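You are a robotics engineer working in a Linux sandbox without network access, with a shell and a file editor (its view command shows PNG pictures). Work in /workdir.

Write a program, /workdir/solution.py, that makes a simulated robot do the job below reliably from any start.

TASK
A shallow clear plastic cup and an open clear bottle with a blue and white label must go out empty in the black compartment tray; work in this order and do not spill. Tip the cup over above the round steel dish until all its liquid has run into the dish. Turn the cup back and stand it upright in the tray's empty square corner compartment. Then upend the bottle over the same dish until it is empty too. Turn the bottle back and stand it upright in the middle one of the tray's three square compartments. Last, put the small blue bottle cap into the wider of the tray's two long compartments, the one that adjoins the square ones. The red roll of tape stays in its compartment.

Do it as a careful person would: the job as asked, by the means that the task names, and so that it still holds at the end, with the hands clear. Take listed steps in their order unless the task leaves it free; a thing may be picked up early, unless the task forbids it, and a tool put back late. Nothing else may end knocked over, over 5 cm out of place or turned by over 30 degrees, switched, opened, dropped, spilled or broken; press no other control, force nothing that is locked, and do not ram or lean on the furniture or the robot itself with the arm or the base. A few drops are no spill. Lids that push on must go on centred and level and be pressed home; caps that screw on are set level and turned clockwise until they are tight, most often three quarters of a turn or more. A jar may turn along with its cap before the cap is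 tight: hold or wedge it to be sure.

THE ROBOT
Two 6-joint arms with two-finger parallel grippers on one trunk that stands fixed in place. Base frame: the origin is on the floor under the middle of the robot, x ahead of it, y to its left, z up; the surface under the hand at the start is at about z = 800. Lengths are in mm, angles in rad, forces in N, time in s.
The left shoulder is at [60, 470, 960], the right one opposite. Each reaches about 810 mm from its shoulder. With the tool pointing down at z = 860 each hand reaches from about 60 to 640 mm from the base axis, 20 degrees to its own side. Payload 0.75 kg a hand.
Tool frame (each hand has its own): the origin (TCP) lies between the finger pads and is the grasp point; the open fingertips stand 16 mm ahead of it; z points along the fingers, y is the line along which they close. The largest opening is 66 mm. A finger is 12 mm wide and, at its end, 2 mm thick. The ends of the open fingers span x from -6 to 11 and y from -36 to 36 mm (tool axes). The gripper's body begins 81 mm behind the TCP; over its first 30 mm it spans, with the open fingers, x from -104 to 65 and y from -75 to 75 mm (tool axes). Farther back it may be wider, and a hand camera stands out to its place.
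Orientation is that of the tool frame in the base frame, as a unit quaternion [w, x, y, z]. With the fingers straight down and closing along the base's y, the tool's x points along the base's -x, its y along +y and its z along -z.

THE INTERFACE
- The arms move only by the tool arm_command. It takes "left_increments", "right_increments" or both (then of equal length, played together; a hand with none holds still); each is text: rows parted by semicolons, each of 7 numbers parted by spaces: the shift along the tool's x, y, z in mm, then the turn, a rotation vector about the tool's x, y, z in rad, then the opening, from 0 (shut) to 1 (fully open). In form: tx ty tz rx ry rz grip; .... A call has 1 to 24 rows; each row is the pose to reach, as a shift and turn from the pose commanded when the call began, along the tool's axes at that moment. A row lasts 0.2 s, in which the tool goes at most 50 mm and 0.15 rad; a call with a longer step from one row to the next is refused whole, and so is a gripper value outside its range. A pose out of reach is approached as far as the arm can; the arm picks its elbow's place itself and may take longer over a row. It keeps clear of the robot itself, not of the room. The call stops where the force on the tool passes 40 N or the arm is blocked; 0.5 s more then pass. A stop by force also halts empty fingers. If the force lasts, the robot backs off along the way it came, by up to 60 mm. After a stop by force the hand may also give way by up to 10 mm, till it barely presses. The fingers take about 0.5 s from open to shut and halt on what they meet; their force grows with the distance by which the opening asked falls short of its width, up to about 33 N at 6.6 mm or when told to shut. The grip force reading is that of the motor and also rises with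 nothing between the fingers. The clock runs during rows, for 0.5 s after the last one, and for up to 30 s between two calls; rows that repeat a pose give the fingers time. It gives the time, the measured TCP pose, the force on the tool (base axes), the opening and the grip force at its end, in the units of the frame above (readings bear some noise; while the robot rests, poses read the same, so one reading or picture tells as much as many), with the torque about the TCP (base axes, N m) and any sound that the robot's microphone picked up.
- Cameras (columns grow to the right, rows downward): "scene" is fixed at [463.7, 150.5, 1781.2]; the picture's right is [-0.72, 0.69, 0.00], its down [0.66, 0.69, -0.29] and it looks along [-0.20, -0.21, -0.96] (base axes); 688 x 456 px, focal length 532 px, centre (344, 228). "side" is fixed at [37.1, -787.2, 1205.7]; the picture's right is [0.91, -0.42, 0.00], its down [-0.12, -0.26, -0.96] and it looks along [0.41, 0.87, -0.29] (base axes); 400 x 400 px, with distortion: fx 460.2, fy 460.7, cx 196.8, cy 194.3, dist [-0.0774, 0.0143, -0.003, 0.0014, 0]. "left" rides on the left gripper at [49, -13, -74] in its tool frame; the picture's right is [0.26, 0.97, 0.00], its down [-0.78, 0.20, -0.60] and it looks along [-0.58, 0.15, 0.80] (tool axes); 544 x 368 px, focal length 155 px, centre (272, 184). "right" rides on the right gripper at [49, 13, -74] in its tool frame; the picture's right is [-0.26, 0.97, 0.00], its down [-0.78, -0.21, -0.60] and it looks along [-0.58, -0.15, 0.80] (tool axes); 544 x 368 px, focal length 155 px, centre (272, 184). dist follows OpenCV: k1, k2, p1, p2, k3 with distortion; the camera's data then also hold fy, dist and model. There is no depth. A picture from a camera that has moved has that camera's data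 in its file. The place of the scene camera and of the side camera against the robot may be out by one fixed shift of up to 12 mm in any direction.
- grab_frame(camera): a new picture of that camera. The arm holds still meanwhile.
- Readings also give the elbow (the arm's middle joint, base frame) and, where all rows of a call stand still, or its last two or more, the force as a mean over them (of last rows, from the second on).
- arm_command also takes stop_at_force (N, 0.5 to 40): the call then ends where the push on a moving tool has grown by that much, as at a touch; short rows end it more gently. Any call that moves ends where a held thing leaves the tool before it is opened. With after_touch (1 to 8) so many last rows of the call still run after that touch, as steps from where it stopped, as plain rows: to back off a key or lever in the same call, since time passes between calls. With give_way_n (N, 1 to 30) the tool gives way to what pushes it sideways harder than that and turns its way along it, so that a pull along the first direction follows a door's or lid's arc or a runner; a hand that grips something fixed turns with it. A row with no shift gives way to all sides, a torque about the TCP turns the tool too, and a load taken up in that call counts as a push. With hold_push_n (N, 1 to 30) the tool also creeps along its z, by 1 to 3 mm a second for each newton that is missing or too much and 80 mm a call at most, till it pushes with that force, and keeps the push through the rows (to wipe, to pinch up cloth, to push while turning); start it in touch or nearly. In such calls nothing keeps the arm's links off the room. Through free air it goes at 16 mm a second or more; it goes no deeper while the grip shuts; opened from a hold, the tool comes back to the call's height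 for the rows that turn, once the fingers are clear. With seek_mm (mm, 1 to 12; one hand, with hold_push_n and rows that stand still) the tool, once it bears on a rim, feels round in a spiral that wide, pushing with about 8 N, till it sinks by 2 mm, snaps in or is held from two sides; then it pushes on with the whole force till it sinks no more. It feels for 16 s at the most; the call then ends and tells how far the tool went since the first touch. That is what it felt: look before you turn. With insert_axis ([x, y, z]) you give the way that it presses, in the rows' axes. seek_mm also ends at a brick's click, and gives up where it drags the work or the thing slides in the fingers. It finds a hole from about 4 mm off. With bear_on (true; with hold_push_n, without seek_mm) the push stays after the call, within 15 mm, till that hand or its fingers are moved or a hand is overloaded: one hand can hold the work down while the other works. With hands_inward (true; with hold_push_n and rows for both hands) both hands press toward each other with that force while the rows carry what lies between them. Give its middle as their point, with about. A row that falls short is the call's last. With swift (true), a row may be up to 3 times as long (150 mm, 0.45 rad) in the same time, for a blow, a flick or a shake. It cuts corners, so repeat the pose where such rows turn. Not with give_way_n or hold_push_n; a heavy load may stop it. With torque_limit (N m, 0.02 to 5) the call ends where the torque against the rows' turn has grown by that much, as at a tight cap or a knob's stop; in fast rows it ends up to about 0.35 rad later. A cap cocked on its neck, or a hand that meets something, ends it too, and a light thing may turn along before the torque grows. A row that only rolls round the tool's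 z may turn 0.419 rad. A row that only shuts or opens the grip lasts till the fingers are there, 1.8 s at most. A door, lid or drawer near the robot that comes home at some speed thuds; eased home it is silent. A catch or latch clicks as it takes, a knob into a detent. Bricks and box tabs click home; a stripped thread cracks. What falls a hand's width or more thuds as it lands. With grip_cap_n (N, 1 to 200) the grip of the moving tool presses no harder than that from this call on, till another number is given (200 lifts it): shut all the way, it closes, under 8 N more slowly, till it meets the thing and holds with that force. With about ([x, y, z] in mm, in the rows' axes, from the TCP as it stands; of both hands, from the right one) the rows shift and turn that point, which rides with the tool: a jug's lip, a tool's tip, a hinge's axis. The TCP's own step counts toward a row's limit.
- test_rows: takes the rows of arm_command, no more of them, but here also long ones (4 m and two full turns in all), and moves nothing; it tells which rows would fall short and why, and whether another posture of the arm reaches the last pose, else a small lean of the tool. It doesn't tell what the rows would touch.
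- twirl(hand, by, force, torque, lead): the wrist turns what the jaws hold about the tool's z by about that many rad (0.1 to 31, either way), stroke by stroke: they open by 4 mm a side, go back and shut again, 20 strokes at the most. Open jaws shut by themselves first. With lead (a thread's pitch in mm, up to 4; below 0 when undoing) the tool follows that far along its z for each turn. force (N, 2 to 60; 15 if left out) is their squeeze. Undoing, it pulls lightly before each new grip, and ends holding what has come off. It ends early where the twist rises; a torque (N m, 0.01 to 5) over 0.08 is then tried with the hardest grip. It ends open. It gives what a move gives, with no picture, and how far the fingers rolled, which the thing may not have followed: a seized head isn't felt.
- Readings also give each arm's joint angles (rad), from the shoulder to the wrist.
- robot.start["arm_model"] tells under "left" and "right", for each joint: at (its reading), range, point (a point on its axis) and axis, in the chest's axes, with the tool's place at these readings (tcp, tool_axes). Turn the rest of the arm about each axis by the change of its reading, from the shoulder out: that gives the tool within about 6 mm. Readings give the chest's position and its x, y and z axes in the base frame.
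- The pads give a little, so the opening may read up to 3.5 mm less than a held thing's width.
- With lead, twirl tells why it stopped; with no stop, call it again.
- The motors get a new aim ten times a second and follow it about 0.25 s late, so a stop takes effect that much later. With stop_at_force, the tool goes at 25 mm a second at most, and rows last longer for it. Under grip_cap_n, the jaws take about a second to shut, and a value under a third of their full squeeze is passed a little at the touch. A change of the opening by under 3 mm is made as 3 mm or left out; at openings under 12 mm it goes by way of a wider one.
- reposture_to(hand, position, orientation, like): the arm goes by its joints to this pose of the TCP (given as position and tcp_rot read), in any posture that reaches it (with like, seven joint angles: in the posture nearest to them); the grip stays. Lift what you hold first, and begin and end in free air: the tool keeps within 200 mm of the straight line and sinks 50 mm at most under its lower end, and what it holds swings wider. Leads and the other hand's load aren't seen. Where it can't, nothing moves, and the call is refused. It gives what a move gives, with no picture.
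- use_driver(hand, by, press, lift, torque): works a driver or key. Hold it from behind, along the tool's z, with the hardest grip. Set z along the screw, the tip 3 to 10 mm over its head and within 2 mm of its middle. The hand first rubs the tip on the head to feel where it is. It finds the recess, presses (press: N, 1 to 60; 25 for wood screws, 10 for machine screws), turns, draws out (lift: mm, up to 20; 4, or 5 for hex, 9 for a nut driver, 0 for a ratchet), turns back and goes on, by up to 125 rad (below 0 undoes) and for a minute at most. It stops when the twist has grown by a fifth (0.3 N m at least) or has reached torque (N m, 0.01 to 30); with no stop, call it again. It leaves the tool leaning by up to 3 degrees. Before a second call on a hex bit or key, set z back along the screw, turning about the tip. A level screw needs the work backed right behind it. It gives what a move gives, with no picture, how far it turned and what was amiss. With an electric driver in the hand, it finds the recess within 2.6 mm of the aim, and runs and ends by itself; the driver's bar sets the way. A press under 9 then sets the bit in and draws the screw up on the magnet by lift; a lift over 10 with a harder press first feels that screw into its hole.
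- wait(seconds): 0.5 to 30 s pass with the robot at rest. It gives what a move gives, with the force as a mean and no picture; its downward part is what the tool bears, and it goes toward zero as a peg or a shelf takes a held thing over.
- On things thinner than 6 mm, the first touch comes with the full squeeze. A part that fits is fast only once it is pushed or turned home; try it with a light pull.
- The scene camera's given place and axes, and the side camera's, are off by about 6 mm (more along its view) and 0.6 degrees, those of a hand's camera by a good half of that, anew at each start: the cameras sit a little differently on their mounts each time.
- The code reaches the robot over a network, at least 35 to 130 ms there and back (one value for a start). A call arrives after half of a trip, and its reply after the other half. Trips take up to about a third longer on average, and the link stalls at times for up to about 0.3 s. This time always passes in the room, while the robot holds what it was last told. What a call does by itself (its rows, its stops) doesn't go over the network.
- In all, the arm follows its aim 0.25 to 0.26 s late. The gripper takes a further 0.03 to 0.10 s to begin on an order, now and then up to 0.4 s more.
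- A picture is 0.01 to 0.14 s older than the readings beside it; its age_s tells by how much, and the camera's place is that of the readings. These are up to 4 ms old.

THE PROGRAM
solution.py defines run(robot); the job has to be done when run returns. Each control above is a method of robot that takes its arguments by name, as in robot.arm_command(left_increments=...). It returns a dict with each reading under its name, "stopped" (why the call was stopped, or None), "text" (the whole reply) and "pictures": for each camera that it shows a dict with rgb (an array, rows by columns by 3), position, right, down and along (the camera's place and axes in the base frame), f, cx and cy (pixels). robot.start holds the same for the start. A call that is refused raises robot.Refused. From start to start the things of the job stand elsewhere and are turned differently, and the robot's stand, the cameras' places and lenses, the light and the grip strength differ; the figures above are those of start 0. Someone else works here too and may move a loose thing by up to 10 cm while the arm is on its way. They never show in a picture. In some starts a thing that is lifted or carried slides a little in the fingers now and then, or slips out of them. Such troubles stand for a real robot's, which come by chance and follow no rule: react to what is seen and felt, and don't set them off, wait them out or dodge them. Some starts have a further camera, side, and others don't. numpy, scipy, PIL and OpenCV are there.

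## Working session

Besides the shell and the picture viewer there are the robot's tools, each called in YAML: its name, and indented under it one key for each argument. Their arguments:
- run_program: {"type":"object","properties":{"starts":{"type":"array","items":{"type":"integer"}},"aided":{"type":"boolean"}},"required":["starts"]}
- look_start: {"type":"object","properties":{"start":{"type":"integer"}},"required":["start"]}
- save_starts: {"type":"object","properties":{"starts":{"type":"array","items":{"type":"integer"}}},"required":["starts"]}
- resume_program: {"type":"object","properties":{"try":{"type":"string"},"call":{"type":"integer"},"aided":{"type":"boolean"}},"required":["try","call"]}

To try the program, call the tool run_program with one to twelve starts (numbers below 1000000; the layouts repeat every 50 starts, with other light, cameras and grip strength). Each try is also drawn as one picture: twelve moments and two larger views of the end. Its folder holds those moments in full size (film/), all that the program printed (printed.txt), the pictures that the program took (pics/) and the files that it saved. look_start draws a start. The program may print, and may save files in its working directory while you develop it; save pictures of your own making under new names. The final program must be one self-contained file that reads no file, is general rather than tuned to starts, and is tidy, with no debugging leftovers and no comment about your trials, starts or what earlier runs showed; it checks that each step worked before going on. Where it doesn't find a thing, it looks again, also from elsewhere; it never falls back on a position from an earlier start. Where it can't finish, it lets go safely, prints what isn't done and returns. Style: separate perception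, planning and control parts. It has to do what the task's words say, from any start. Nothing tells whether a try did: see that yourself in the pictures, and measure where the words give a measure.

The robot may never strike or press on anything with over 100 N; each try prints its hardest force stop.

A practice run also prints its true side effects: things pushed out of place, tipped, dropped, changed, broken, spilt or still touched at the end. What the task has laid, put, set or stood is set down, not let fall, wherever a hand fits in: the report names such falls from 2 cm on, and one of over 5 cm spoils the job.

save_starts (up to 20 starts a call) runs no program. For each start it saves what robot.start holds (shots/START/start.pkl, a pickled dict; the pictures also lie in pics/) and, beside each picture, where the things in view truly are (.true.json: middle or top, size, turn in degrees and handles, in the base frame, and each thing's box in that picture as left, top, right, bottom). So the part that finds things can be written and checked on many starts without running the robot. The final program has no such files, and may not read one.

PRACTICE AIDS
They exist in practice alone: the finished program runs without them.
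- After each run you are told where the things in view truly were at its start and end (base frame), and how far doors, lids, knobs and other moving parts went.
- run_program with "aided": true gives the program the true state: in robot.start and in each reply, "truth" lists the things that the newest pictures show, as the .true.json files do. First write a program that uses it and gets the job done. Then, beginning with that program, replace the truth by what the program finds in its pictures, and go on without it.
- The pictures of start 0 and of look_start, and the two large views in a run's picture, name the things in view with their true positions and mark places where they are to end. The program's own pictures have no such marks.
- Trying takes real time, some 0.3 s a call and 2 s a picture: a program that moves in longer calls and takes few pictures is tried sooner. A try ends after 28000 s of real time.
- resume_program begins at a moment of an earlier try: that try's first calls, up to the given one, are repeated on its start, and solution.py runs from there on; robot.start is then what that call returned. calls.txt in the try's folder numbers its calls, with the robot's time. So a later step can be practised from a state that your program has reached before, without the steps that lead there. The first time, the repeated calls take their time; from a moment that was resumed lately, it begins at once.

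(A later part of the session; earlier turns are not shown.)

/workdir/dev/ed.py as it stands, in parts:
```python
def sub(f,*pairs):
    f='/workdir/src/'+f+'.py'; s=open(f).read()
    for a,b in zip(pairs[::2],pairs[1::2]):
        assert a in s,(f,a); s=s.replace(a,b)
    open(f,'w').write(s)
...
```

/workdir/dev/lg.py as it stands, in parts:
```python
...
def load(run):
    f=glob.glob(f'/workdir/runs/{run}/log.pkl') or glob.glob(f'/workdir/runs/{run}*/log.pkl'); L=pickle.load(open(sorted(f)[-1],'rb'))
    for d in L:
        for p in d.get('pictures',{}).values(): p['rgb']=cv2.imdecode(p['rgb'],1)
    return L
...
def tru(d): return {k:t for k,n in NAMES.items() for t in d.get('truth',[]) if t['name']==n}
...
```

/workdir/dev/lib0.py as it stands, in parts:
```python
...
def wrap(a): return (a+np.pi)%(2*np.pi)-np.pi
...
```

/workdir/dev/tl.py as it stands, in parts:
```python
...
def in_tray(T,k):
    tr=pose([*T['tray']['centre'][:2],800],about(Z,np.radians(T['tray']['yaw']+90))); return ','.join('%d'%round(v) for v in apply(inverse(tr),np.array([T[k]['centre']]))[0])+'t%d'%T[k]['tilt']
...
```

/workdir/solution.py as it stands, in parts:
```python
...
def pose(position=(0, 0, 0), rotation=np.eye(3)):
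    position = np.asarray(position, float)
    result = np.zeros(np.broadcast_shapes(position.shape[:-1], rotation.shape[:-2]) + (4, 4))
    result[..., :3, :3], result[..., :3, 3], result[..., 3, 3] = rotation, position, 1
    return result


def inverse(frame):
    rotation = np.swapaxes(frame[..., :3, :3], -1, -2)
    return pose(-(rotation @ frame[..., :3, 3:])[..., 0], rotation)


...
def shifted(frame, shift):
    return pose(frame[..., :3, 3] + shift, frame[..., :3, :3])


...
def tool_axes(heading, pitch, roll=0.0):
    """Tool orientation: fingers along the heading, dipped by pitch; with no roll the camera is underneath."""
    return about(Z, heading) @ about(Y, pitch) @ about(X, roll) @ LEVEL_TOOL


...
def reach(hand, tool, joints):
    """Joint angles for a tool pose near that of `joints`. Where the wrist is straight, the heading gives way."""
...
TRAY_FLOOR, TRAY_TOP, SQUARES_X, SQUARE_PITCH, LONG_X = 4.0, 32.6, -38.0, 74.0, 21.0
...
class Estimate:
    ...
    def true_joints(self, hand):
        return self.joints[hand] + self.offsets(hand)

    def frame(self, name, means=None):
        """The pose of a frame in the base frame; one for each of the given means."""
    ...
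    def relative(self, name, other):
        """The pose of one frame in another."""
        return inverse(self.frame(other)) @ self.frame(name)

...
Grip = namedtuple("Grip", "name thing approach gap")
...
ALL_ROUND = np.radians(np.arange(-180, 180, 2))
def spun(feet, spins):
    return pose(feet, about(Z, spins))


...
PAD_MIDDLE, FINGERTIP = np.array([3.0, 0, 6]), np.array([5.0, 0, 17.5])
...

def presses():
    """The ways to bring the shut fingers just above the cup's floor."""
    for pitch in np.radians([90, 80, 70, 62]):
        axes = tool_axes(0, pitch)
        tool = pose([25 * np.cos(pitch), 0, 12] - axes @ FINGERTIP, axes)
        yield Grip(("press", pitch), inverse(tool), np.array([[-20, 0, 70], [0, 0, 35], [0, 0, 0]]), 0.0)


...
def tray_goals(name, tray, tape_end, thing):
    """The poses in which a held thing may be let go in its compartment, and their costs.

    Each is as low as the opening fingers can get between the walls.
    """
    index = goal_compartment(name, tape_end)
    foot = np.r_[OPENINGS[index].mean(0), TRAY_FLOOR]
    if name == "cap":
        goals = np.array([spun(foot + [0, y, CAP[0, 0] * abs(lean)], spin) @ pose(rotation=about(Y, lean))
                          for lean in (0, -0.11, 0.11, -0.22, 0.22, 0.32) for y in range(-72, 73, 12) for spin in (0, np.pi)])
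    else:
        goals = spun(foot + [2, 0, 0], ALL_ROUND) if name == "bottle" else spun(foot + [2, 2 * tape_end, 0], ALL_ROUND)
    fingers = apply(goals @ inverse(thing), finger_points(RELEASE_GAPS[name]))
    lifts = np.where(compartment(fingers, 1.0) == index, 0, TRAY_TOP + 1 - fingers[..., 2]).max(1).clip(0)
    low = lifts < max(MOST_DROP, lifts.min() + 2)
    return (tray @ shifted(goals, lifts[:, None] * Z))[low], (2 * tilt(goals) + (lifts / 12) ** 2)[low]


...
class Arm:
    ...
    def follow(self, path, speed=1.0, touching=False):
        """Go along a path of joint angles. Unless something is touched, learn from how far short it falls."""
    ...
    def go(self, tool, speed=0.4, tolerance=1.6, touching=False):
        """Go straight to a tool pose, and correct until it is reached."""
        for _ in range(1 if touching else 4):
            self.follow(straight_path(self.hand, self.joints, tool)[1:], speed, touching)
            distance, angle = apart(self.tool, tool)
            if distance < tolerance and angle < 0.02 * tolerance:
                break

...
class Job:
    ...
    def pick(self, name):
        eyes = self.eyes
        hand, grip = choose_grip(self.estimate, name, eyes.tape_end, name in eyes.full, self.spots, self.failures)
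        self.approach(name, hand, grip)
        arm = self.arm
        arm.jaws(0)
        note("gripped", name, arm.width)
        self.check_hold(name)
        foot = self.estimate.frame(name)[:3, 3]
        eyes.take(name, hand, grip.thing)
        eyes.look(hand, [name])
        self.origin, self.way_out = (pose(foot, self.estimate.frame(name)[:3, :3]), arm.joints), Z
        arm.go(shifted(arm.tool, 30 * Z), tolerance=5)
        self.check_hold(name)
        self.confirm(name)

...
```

```bash
cd /workdir; ls runs | tail -30; ls runs/012_start130; ls runs/012_start130/film; cat runs/012_start130/printed.txt; cat dev/tl2.py dev/tl.py dev/ed.py dev/sh.py dev/zm.py dev/rp.py
```

```text
009_start5
009_start6
010_start10
010_start11
010_start12
010_start13
010_start2
010_start7
010_start8
010_start9
011_start14
011_start15
011_start16
011_start17
011_start18
011_start19
011_start20
011_start21
011_start22
011_start23
012_start124
012_start125
012_start126
012_start127
012_start128
012_start129
012_start130
012_start131
012_start132
012_start133
calls.txt
film
film.png
log.pkl
pics
printed.txt
solution.py
00_0s.png
01_34s.png
02_58s.png
03_83s.png
04_99s.png
05_128s.png
06_161s.png
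07_200s.png
08_248s.png
09_281s.png
10_314s.png
11_315s.png
Done.
"""events of unaided runs, with the end state from the program's own estimate"""
from lg import *
for r in sorted(glob.glob(f'/workdir/runs/{sys.argv[1]}*/log.pkl')):
    L=pickle.load(open(r,'rb')); out=[]; last={}
    for i,d in enumerate(L):
        if d['call']=='note':
            w=d['text'].split()
            if w[0]=='errand': out.append(f"|{i} {w[1]} {w[2][0]}{float(w[3]):.0f}")
            elif w[0]=='pour': out.append(f"p{float(w[2]):.1f}/{float(w[3]):.0f}")
            elif w[0] not in ('amiss','search','retry','tilt','goal','gripped'): out.append(f"<{i} {d['text'][:60]}>")
            elif w[0]=='retry' and i>20 and w[3]!='None' and float(w[3])>float(w[2])+.1: out.append(f"<{i} {d['text']}>")
        if d.get('stopped'): out.append(f"<{i} STOP {d['stopped'][:100]}>")
        if 'post' in d: e=est(d['post'])
    print(r.split('/')[-2][9:],*out,'END',*[','.join('%d'%round(v) for v in e.relative(k,'tray')[:3,3])+'t%.0f'%np.degrees(tilt(e.frame(k))) for k in ('cup','bottle','cap') if k in e.bases])
from lg import *
def in_tray(T,k):
    tr=pose([*T['tray']['centre'][:2],800],about(Z,np.radians(T['tray']['yaw']+90))); return ','.join('%d'%round(v) for v in apply(inverse(tr),np.array([T[k]['centre']]))[0])+'t%d'%T[k]['tilt']
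def track(L,a=0,b=9999):
    last={}; out=[]; T={}; held=None; rel=None
    for i,d in enumerate(L):
        if not a<=i<=b: continue
        if d['call']=='note':
            w=d['text'].split()
            if w[0]=='errand': out.append(f"|{i} {w[1]} {w[2][0]}{float(w[3]):.0f}")
            elif w[0]=='pour': out.append(f"p{w[2]}/{float(w[3]):.0f}")
            elif w[0]=='gripped': held=w[1]
            elif w[0] not in ('amiss','search','retry','tilt','goal'): out.append(f"<{i} {d['text'][:70]}>")
        if d.get('stopped'): out.append(f"<{i} STOP {d['stopped'][:100]}>")
        T.update(tru(d))
        if held and d['call']=='arm_command':
            txt=[v for k,v in d['kw'].items() if 'incre' in k][0]
            if float(txt.split()[-1])>0: out.append(f"let@{i} {rel}"); last.pop(held,None); wait=held; held=None
            elif held in T and 'tray' in T: rel=in_tray(T,held)
        for k,t in tru(d).items():
            c=np.array(t['centre'])
            if k!=held:
                if k in last and np.abs(c-last[k]).max()>=(2 if k=='tray' else 5 if k=='dish' else 12): out.append(f"<{i} MOVED {k}{(c-last[k]).astype(int)}t{t.get('tilt')}>"); last[k]=c
                last.setdefault(k,c)
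    print(' '.join(out),'|| END',*[in_tray(T,k) for k in ('cup','bottle','cap')])
if __name__=='__main__':
    for r in sorted(glob.glob(f'/workdir/runs/{sys.argv[1]}*/log.pkl')): print(r.split('/')[-2][4:],end=' '); track(pickle.load(open(r,'rb')))
def sub(f,*pairs):
    f='/workdir/src/'+f+'.py'; s=open(f).read()
    for a,b in zip(pairs[::2],pairs[1::2]):
        assert a in s,(f,a); s=s.replace(a,b)
    open(f,'w').write(s)
def cut(f,a,b,new):
    f='/workdir/src/'+f+'.py'; s=open(f).read(); i=s.index(a); j=s.index(b,i) if b else len(s)
    open(f,'w').write(s[:i]+new+s[j:])
from lg import *
def ov(d,z=1.,gamma=.7):
    c,p=list(d['pictures'].items())[0]; e=est(d['post']); m=Matcher(e,Picture(c,p),[n for n in EDGES if n in e.bases])
    im=cv2.resize(np.uint8(255*(p['rgb']/255.)**gamma),None,fx=z,fy=z,interpolation=cv2.INTER_CUBIC); views=m.views(e.mean)
    for name,edge in m.tracks:
        u,n,s=m.picture.trace(edge,views[name]); st=m.picture.any_strength(edge.cue,u,n,s)
        for q,a in zip(u,st): cv2.circle(im,tuple(((q+.5)*z-.5).round().astype(int).tolist()),2 if z>1.9 else 1,(0,255,0) if a>.35 else (255,0,255),-1)
    return im
if __name__=='__main__':
    ims=[]; z=float(sys.argv[1])
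    for a in sys.argv[2:]:
        r,ix=a.split(':'); L=pickle.load(open(f'/tmp/rp_{r[1:]}.pkl','rb')) if r[0]=='r' else load(r)
        for i in map(int,ix.split(',')):
            im=ov(L[i],z); cv2.putText(im,f'{r[-2:]} {i}',(3,16),0,.6,(255,0,0),2); ims.append(im)
    mont(ims,min(len(ims),int(1700/ims[0].shape[1])))
"""zoomed crop round a thing: zm.py THING HALF RUN:i,j ..."""
from sh import *
name,half=sys.argv[1],int(sys.argv[2]); ims=[]
for a in sys.argv[3:]:
    r,ix=a.split(':'); L=pickle.load(open(f'/tmp/rp_{r[1:]}.pkl','rb')) if r[0]=='r' else load(r)
    for i in map(int,ix.split(',')):
        d=L[i]; c,p=list(d['pictures'].items())[0]; e=est(d['post']); z=200/half
        u=Picture(c,p).pixels(apply(e.relative(name,c+' camera'),np.array([[0,0,{'bottle':75,'cap':8}.get(name,16)]])))[0]
        im=np.pad(ov(d,z),((400,400),(400,400),(0,0))); x,y=np.clip((u*z).astype(int),-200,[im.shape[1]-600,im.shape[0]-600])+400
        im=np.ascontiguousarray(im[y-200:y+200,x-200:x+200]); cv2.putText(im,f'{r[-2:]} {i}',(3,16),0,.6,(255,0,0),2); ims.append(im)
mont(ims,min(len(ims),4))
"""replay a run's pictures through the present perception"""
from lg import *
import builtins
NOTES=[]
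def replay(run,L=None,upto=9999,hook=None):
    import off
    L=L or load(run)
    class R: start=L[0]; cur=None; grab_frame=lambda s,camera: s.cur
    r=R(); eyes=Eyes(r); e=eyes.estimate; first=True
    off.note=lambda *a: NOTES.append(' '.join(str(np.round(x,2)) if isinstance(x,(float,np.ndarray)) else str(x) for x in a))
    off.logged=lambda s,p,m: r.cur.update(post=copy.deepcopy(s.estimate.__dict__),match=dict(m._asdict(),mean=0,covariance=0))
    for i,d in enumerate(L[:upto]):
        if 'left_position' in d: e.note(d)
        if d['call']!='grab_frame' or 'side' in d['pictures']: continue
        c=list(d['pictures'])[0]; r.cur=d; old=d['est']
        for n in ('cup','bottle','cap'):
            po,pn=old['parents'].get(n),e.parents.get(n)
            if po=='grip' and pn!='grip': eyes.take(n,old['parents']['grip'],old['bases']['grip']@old['bases'][n]); eyes.full.discard(n)
            if pn=='grip' and po!='grip':
                f=old['bases'][n]; eyes.put(n,e.relative('tray','bench')@f if po=='tray' else f,3); eyes.allow_move('tray',12)
        if 'post' not in d:
            if c!='scene' and e.gaps[c]>60 and i<8: eyes.picture(c)
            continue
        NOTES.clear(); held=e.held_by('left') or e.held_by('right')
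        p=eyes.picture(c)
        if hook: hook(i,eyes,p,d)
        d['seen']=eyes.fit(p,THINGS if c=='scene' and (first or not held) else [held] if held else [],search=c=='scene' and not held); first=first and c!='scene'
        d['notes']=list(NOTES)
    return L
def brief(L,a=0,b=9999):
    for i,d in enumerate(L):
        if 'seen' not in d or not a<=i<=b: continue
        e=est(d['post']); T=tru(d); m=d['match']; c=list(d['pictures'])[0]; s=''
        err={k:apply(e.frame(k),np.array([[0,0,T[k]['size'][2]/2]]))[0]-T[k]['centre'] for k in THINGS if k in T and k in e.bases and k!='tray'}
        if 'tray' in T: err['tray']=e.frame('tray')[:3,3]+[0,0,17]-T['tray']['centre']
        for k in THINGS:
            if k in m['shares']:
                s+=f" {k[:3]}{'*' if e.parents[k]=='grip' else ''} {m['shares'][k]:.2f}/{m['counts'][k]}"
                if k in err and (k=='tray' or e.parents[k]!='bench' or c=='scene'): s+=','.join('%d'%round(v) for v in err[k]).join('[]')
                if k in T and e.parents[k]!='bench': s+='t%.0f/%d'%(np.degrees(tilt(e.frame(k))),T[k]['tilt'])
        print(i,c[0],s,' '.join(x for x in d['notes'] if not x.startswith('search')))
if __name__=='__main__':
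    L=replay(sys.argv[1]); pickle.dump(L,open('/tmp/rp_%s.pkl'%sys.argv[1],'wb')); brief(L,*map(int,sys.argv[2:]))
```

View /workdir/runs/012_start130/film.png

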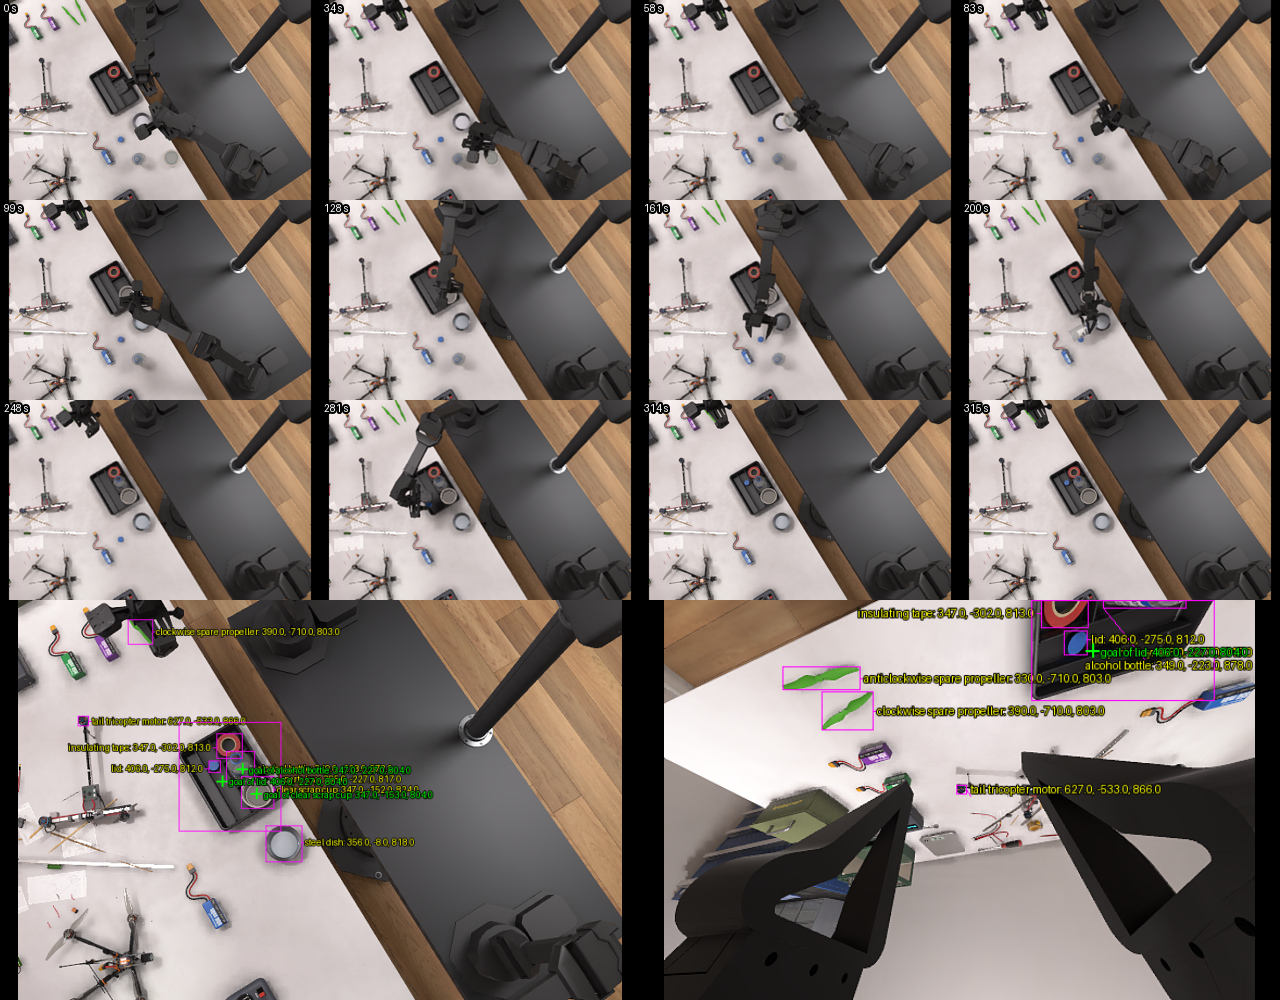

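```bash
cd /workdir/dev; export OMP_NUM_THREADS=1 OPENBLAS_NUM_THREADS=1; cat lg.py; cat > s1.py <<'E'
from tl import *
for r in sorted(glob.glob(f'/workdir/runs/{sys.argv[1]}*/log.pkl')):
    L=pickle.load(open(r,'rb')); T={}; n=0; out=[]; last=None
    for i,d in enumerate(L):
        if d['call']=='note' and d['text'].startswith('errand'):
            n+=1; out.append('|'+d['text'][7:10])
        T.update(tru(d))
        if d['call']=='note' and d['text'].startswith('goal cup'): out.append('goal'); on=True
        if 'goal' in out and n<=2 and 'cup' in tru(d):
            s=in_tray(T,'cup')
            if s!=last: out.append(f'{i}:{s}')
            last=s
    print(r.split('/')[-2][4:],*out[2:-1], in_tray(T,'cup'))
E
python s1.py 01[01]
```

```text
from off import *
def load(run):
    f=glob.glob(f'/workdir/runs/{run}/log.pkl') or glob.glob(f'/workdir/runs/{run}*/log.pkl'); L=pickle.load(open(sorted(f)[-1],'rb'))
    for d in L:
        for p in d.get('pictures',{}).values(): p['rgb']=cv2.imdecode(p['rgb'],1)
    return L
def est(d):
    e=Estimate.__new__(Estimate); e.__dict__=copy.deepcopy(d); return e
def tru(d): return {k:t for k,n in NAMES.items() for t in d.get('truth',[]) if t['name']==n}
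def listing(L,a=0,b=9999,moves=True):
    for i,d in enumerate(L):
        if not a<=i<=b: continue
        if d['call']=='note': print(i,'##',d['text'])
        elif d['call']=='grab_frame':
            c=list(d['pictures'])[0]
            if 'post' in d:
                e=est(d['post']); T=tru(d); m=d['match']; s=''
                for k in THINGS:
                    if k in m['shares']:
                        s+=f" {k} {m['shares'][k]:.2f}/{m['counts'][k]}"
                        if k in T: s+=str((apply(e.frame(k),np.array([[0,0,T[k]['size'][2]/2]]))[0]-T[k]['centre']).round().astype(int)).replace('  ',' ')
                print(i,c,s, '%.2f'%m['shares'][c] if c in m['shares'] else '')
        elif 'miss' in d and moves: print(i,'  t%.0f'%d['t'],d['hand'][0],d['off'].round(1),(d['miss']*1e3).round().astype(int),'F%.0f'%np.linalg.norm(d[d['hand']+'_wrist_force']),'g%.1f'%d[d['hand']+'_finger_gap'])
        if d.get('stopped'): print(i,'STOP',d['stopped'])
def overlay(d,z=1.4,gamma=1.):
    c,p=list(d['pictures'].items())[0]; rgb=np.uint8(255*(p['rgb']/255.)**gamma)
    if c=='side' or 'post' not in d: return cv2.resize(rgb,None,fx=z,fy=z,interpolation=cv2.INTER_CUBIC)
    e=est(d['post']); return draw(Matcher(e,Picture(c,p),list(d['match']['shares'])),rgb,z)
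def show(L,idx,n=3,z=0.95,raw=False,gamma=1.,crop=None):
    ims=[]
    for i in idx:
        d=L[i]; im=overlay({'pictures':d['pictures']} if raw else d,z,gamma)
        if crop: im=np.ascontiguousarray(im[int(crop[1]*z):int(crop[3]*z),int(crop[0]*z):int(crop[2]*z)])
        cv2.putText(im,str(i),(3,16),0,.6,(255,0,0),2); ims.append(im)
    mont(ims,n)
def pics(L,cam): return [i for i,d in enumerate(L) if d['call']=='grab_frame' and cam in d['pictures']]
if __name__=='__main__':
    L=load(sys.argv[1]); listing(L,*map(int,sys.argv[2:]))
start10 52:-38,75,59t2 55:-39,76,38t2 57:-39,76,28t1 58:-38,73,34t1 59:-38,76,31t1 61:-38,76,25t2 |bot 127:-38,76,26t2 -38,76,26t2
start11 49:-39,77,59t3 52:-38,77,38t3 54:-39,76,28t1 55:-38,74,31t1 56:-40,75,27t1 57:-40,74,29t1 59:-40,75,26t1 |bot |cap -40,75,26t1
start12 49:-38,76,59t4 52:-38,77,40t3 54:-40,75,28t1 55:-41,76,26t1 56:-39,75,28t1 58:-39,75,22t1 |bot |cap -39,75,22t1
start13 61:-41,75,58t2 62:-39,75,60t2 64:-39,75,61t2 66:-37,76,38t3 68:-39,75,27t1 70:-39,75,24t1 |bot -39,75,24t1
start2 52:-38,76,59t3 55:-38,74,39t3 56:-40,76,38t3 59:-40,76,27t3 60:-40,75,27t3 61:-39,76,22t3 62:-40,76,22t3 |bot -40,76,22t3
start7 54:-39,76,59t1 57:-38,77,40t2 58:-38,76,41t1 60:-39,75,29t1 61:-39,75,27t1 62:-39,75,22t0 |bot |cap -39,75,22t0
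start8 51:-39,78,57t3 52:-38,77,59t2 55:-38,76,40t2 57:-38,75,29t1 59:-39,75,22t0 60:-40,75,22t0 |bot |cap -40,75,22t0
start9 50:-38,77,60t1 53:-38,77,37t1 54:-39,76,37t1 55:-40,76,37t1 56:-38,73,44t1 58:-39,74,31t1 60:-38,77,25t2 61:-38,77,25t4 |bot -38,77,25t4
start14 52:-38,76,61t3 54:-38,76,62t3 55:-38,76,36t3 56:-38,77,37t3 57:-39,76,38t3 59:-39,75,31t1 60:-38,76,26t1 61:-39,74,32t1 62:-39,75,27t1 64:-40,75,22t1 |cup 83:-39,75,22t0 85:-39,75,22t1 |bot -39,75,22t1
start15 50:-40,74,59t1 53:-39,76,38t1 55:-39,76,24t0 57:-39,76,24t1 |cup 75:-38,76,22t3 77:-39,75,22t1 |bot -39,75,22t1
start16 51:-37,76,59t2 54:-38,78,38t2 55:-37,75,44t2 56:-38,77,40t2 58:-39,75,30t1 60:-39,76,22t1 |cup 79:-39,76,22t2 |bot |cap -39,76,22t2
start17 53:-39,76,61t2 56:-40,77,40t2 57:-38,77,39t3 58:-38,77,41t3 59:-38,76,41t3 60:-38,75,31t1 61:-39,75,30t1 63:-39,75,25t1 |cup 80:-38,76,23t2 |bot |cap -38,76,24t2
start18 60:-39,76,60t3 61:-38,75,58t3 64:-37,76,40t2 66:-39,74,29t1 67:-37,75,32t1 68:-39,75,29t1 69:-39,74,28t1 71:-39,75,22t1 |cup |bot -39,76,22t1
start19 50:-40,76,57t3 51:-39,76,57t3 53:-39,76,34t2 54:-37,75,42t2 55:-38,76,37t2 56:-39,75,38t2 58:-39,74,29t1 60:-40,75,22t0 61:-39,75,22t0 |cup 77:-40,75,22t0 79:-39,75,22t0 |bot -39,75,22t1
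start20 52:-37,77,62t2 55:-38,77,40t1 57:-38,77,31t1 59:-38,76,25t3 |cup 76:-38,76,24t3 |bot -38,76,24t2
start21 55:-39,76,60t2 58:-39,77,38t3 60:-38,76,27t1 62:-40,76,22t2 63:-39,76,22t2 |cup |bot |cap -39,76,22t2
start22 52:-39,76,59t2 55:-37,76,40t2 56:-37,76,39t2 57:-37,75,29t1 59:-39,76,22t1 |cup 79:-40,75,22t0 |bot |bot -40,75,22t0
start23 51:-39,75,57t3 53:-39,75,58t3 54:-40,75,37t2 56:-39,74,30t1 57:-38,73,30t1 58:-40,76,24t1 59:-39,74,28t1 61:-40,75,22t0 |cup 82:-39,75,21t1 84:-40,75,22t1 |bot |cap -40,75,22t1
```

```bash
cd /workdir/dev; export OMP_NUM_THREADS=1 OPENBLAS_NUM_THREADS=1; cp -r ../src /workdir/dev/src_012; python - <<'E'
from lg import *
L=load('011_start14'); print([t for t in L[0]['truth'] if 'cup' in t['name'] or 'tray' in t['name']])
from ed import *
sub('p8_job','''        arm = self.arm
        depth = 12 + self.estimate.relative("cup", "tray")[2, 3] - TRAY_FLOOR + 6
        arm.go(shifted(arm.tool, -depth * Z), touching=True)
''','''        arm = self.arm
        arm.follow(press_path(self.estimate, arm.hand, self.eyes.tape_end), 0.4, touching=True)
''')
sub('p6_plan','''def presses():
    """The ways to bring the shut fingers just above the cup's floor."""
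    for pitch in np.radians([90, 80, 70, 62]):
        axes = tool_axes(0, pitch)
        tool = pose([25 * np.cos(pitch), 0, 12] - axes @ FINGERTIP, axes)
        yield Grip(("press", pitch), inverse(tool), np.array([[-20, 0, 70], [0, 0, 35], [0, 0, 0]]), 0.0)
''','''PRESS_FROM, PRESS_BEYOND, PRESS_DRAW = 12.0, 6.0, np.array([-3.0, 4, 0])


def presses():
    """The ways to bring the shut fingers just above the cup's floor."""
    for pitch in np.radians([90, 80, 70, 62]):
        axes = tool_axes(0, pitch)
        tool = pose([25 * np.cos(pitch), 0, PRESS_FROM] - axes @ FINGERTIP, axes)
        yield Grip(("press", pitch), inverse(tool), np.array([[-20, 0, 70], [0, 0, 35], [0, 0, 0]]), 0.0)


def press_path(estimate, hand, tape_end):
    """From there down onto the cup's floor, then off the walls on which it catches. The soft arm limits the force."""
    depth = PRESS_FROM + estimate.relative("cup", "tray")[2, 3] - TRAY_FLOOR + PRESS_BEYOND
    down = shifted(estimate.frame(hand), -depth * Z)
    drawn = shifted(down, estimate.frame("tray")[:3, :3] @ (PRESS_DRAW * [1, tape_end, 1]))
    return [reach(hand, tool, estimate.true_joints(hand)) for tool in (down, drawn)]
''','''        goals = spun(foot + [2, 0, 0], ALL_ROUND) if name == "bottle" else spun(foot + [2, 2 * tape_end, 0], ALL_ROUND)''',
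'''        goals = spun(foot + ([2, 0, 0] if name == "bottle" else [0.5, 2.5 * tape_end, 0]), ALL_ROUND)''')
E
cat >> wrap.py <<'E'
import os, re
START = int((re.findall(r'start(\d+)', os.getcwd()) or [-1])[-1])
E
cat > opt.py <<'E'
ORDER = ("cup",)
E
cat > build.sh <<'E'
#!/bin/bash
cd /workdir; cat src/p[0-9]*.py > solution.py; [ "$1" = final ] || cat dev/wrap.py dev/opt.py >> solution.py; python -c "import solution" && wc -l solution.py
E
echo 'print("start", START, os.getcwd())' >> opt.py; ./build.sh
```

```text
[{'name': 'clear scrap cup', 'centre': [277.0, 292.0, 816.0], 'size': [79.0, 77.0, 33.0], 'yaw': 147.0, 'tilt': 0, 'foot_top_z': [800.0, 833.0]}, {'name': 'tray', 'top': [297.0, -106.0, 804.0], 'size': [64.0, 66.0], 'yaw': -90.0}, {'name': 'tray', 'top': [297.0, -180.0, 804.0], 'size': [64.0, 66.0], 'yaw': -90.0}, {'name': 'tray', 'top': [356.0, -180.0, 804.0], 'size': [212.0, 32.0], 'yaw': -90.0}, {'name': 'parts tray', 'centre': [335.0, -180.0, 817.0], 'size': [240.0, 170.0, 35.0], 'yaw': -90.0, 'tilt': 0, 'foot_top_z': [800.0, 835.0]}]
start -1 /workdir
1816 solution.py
```

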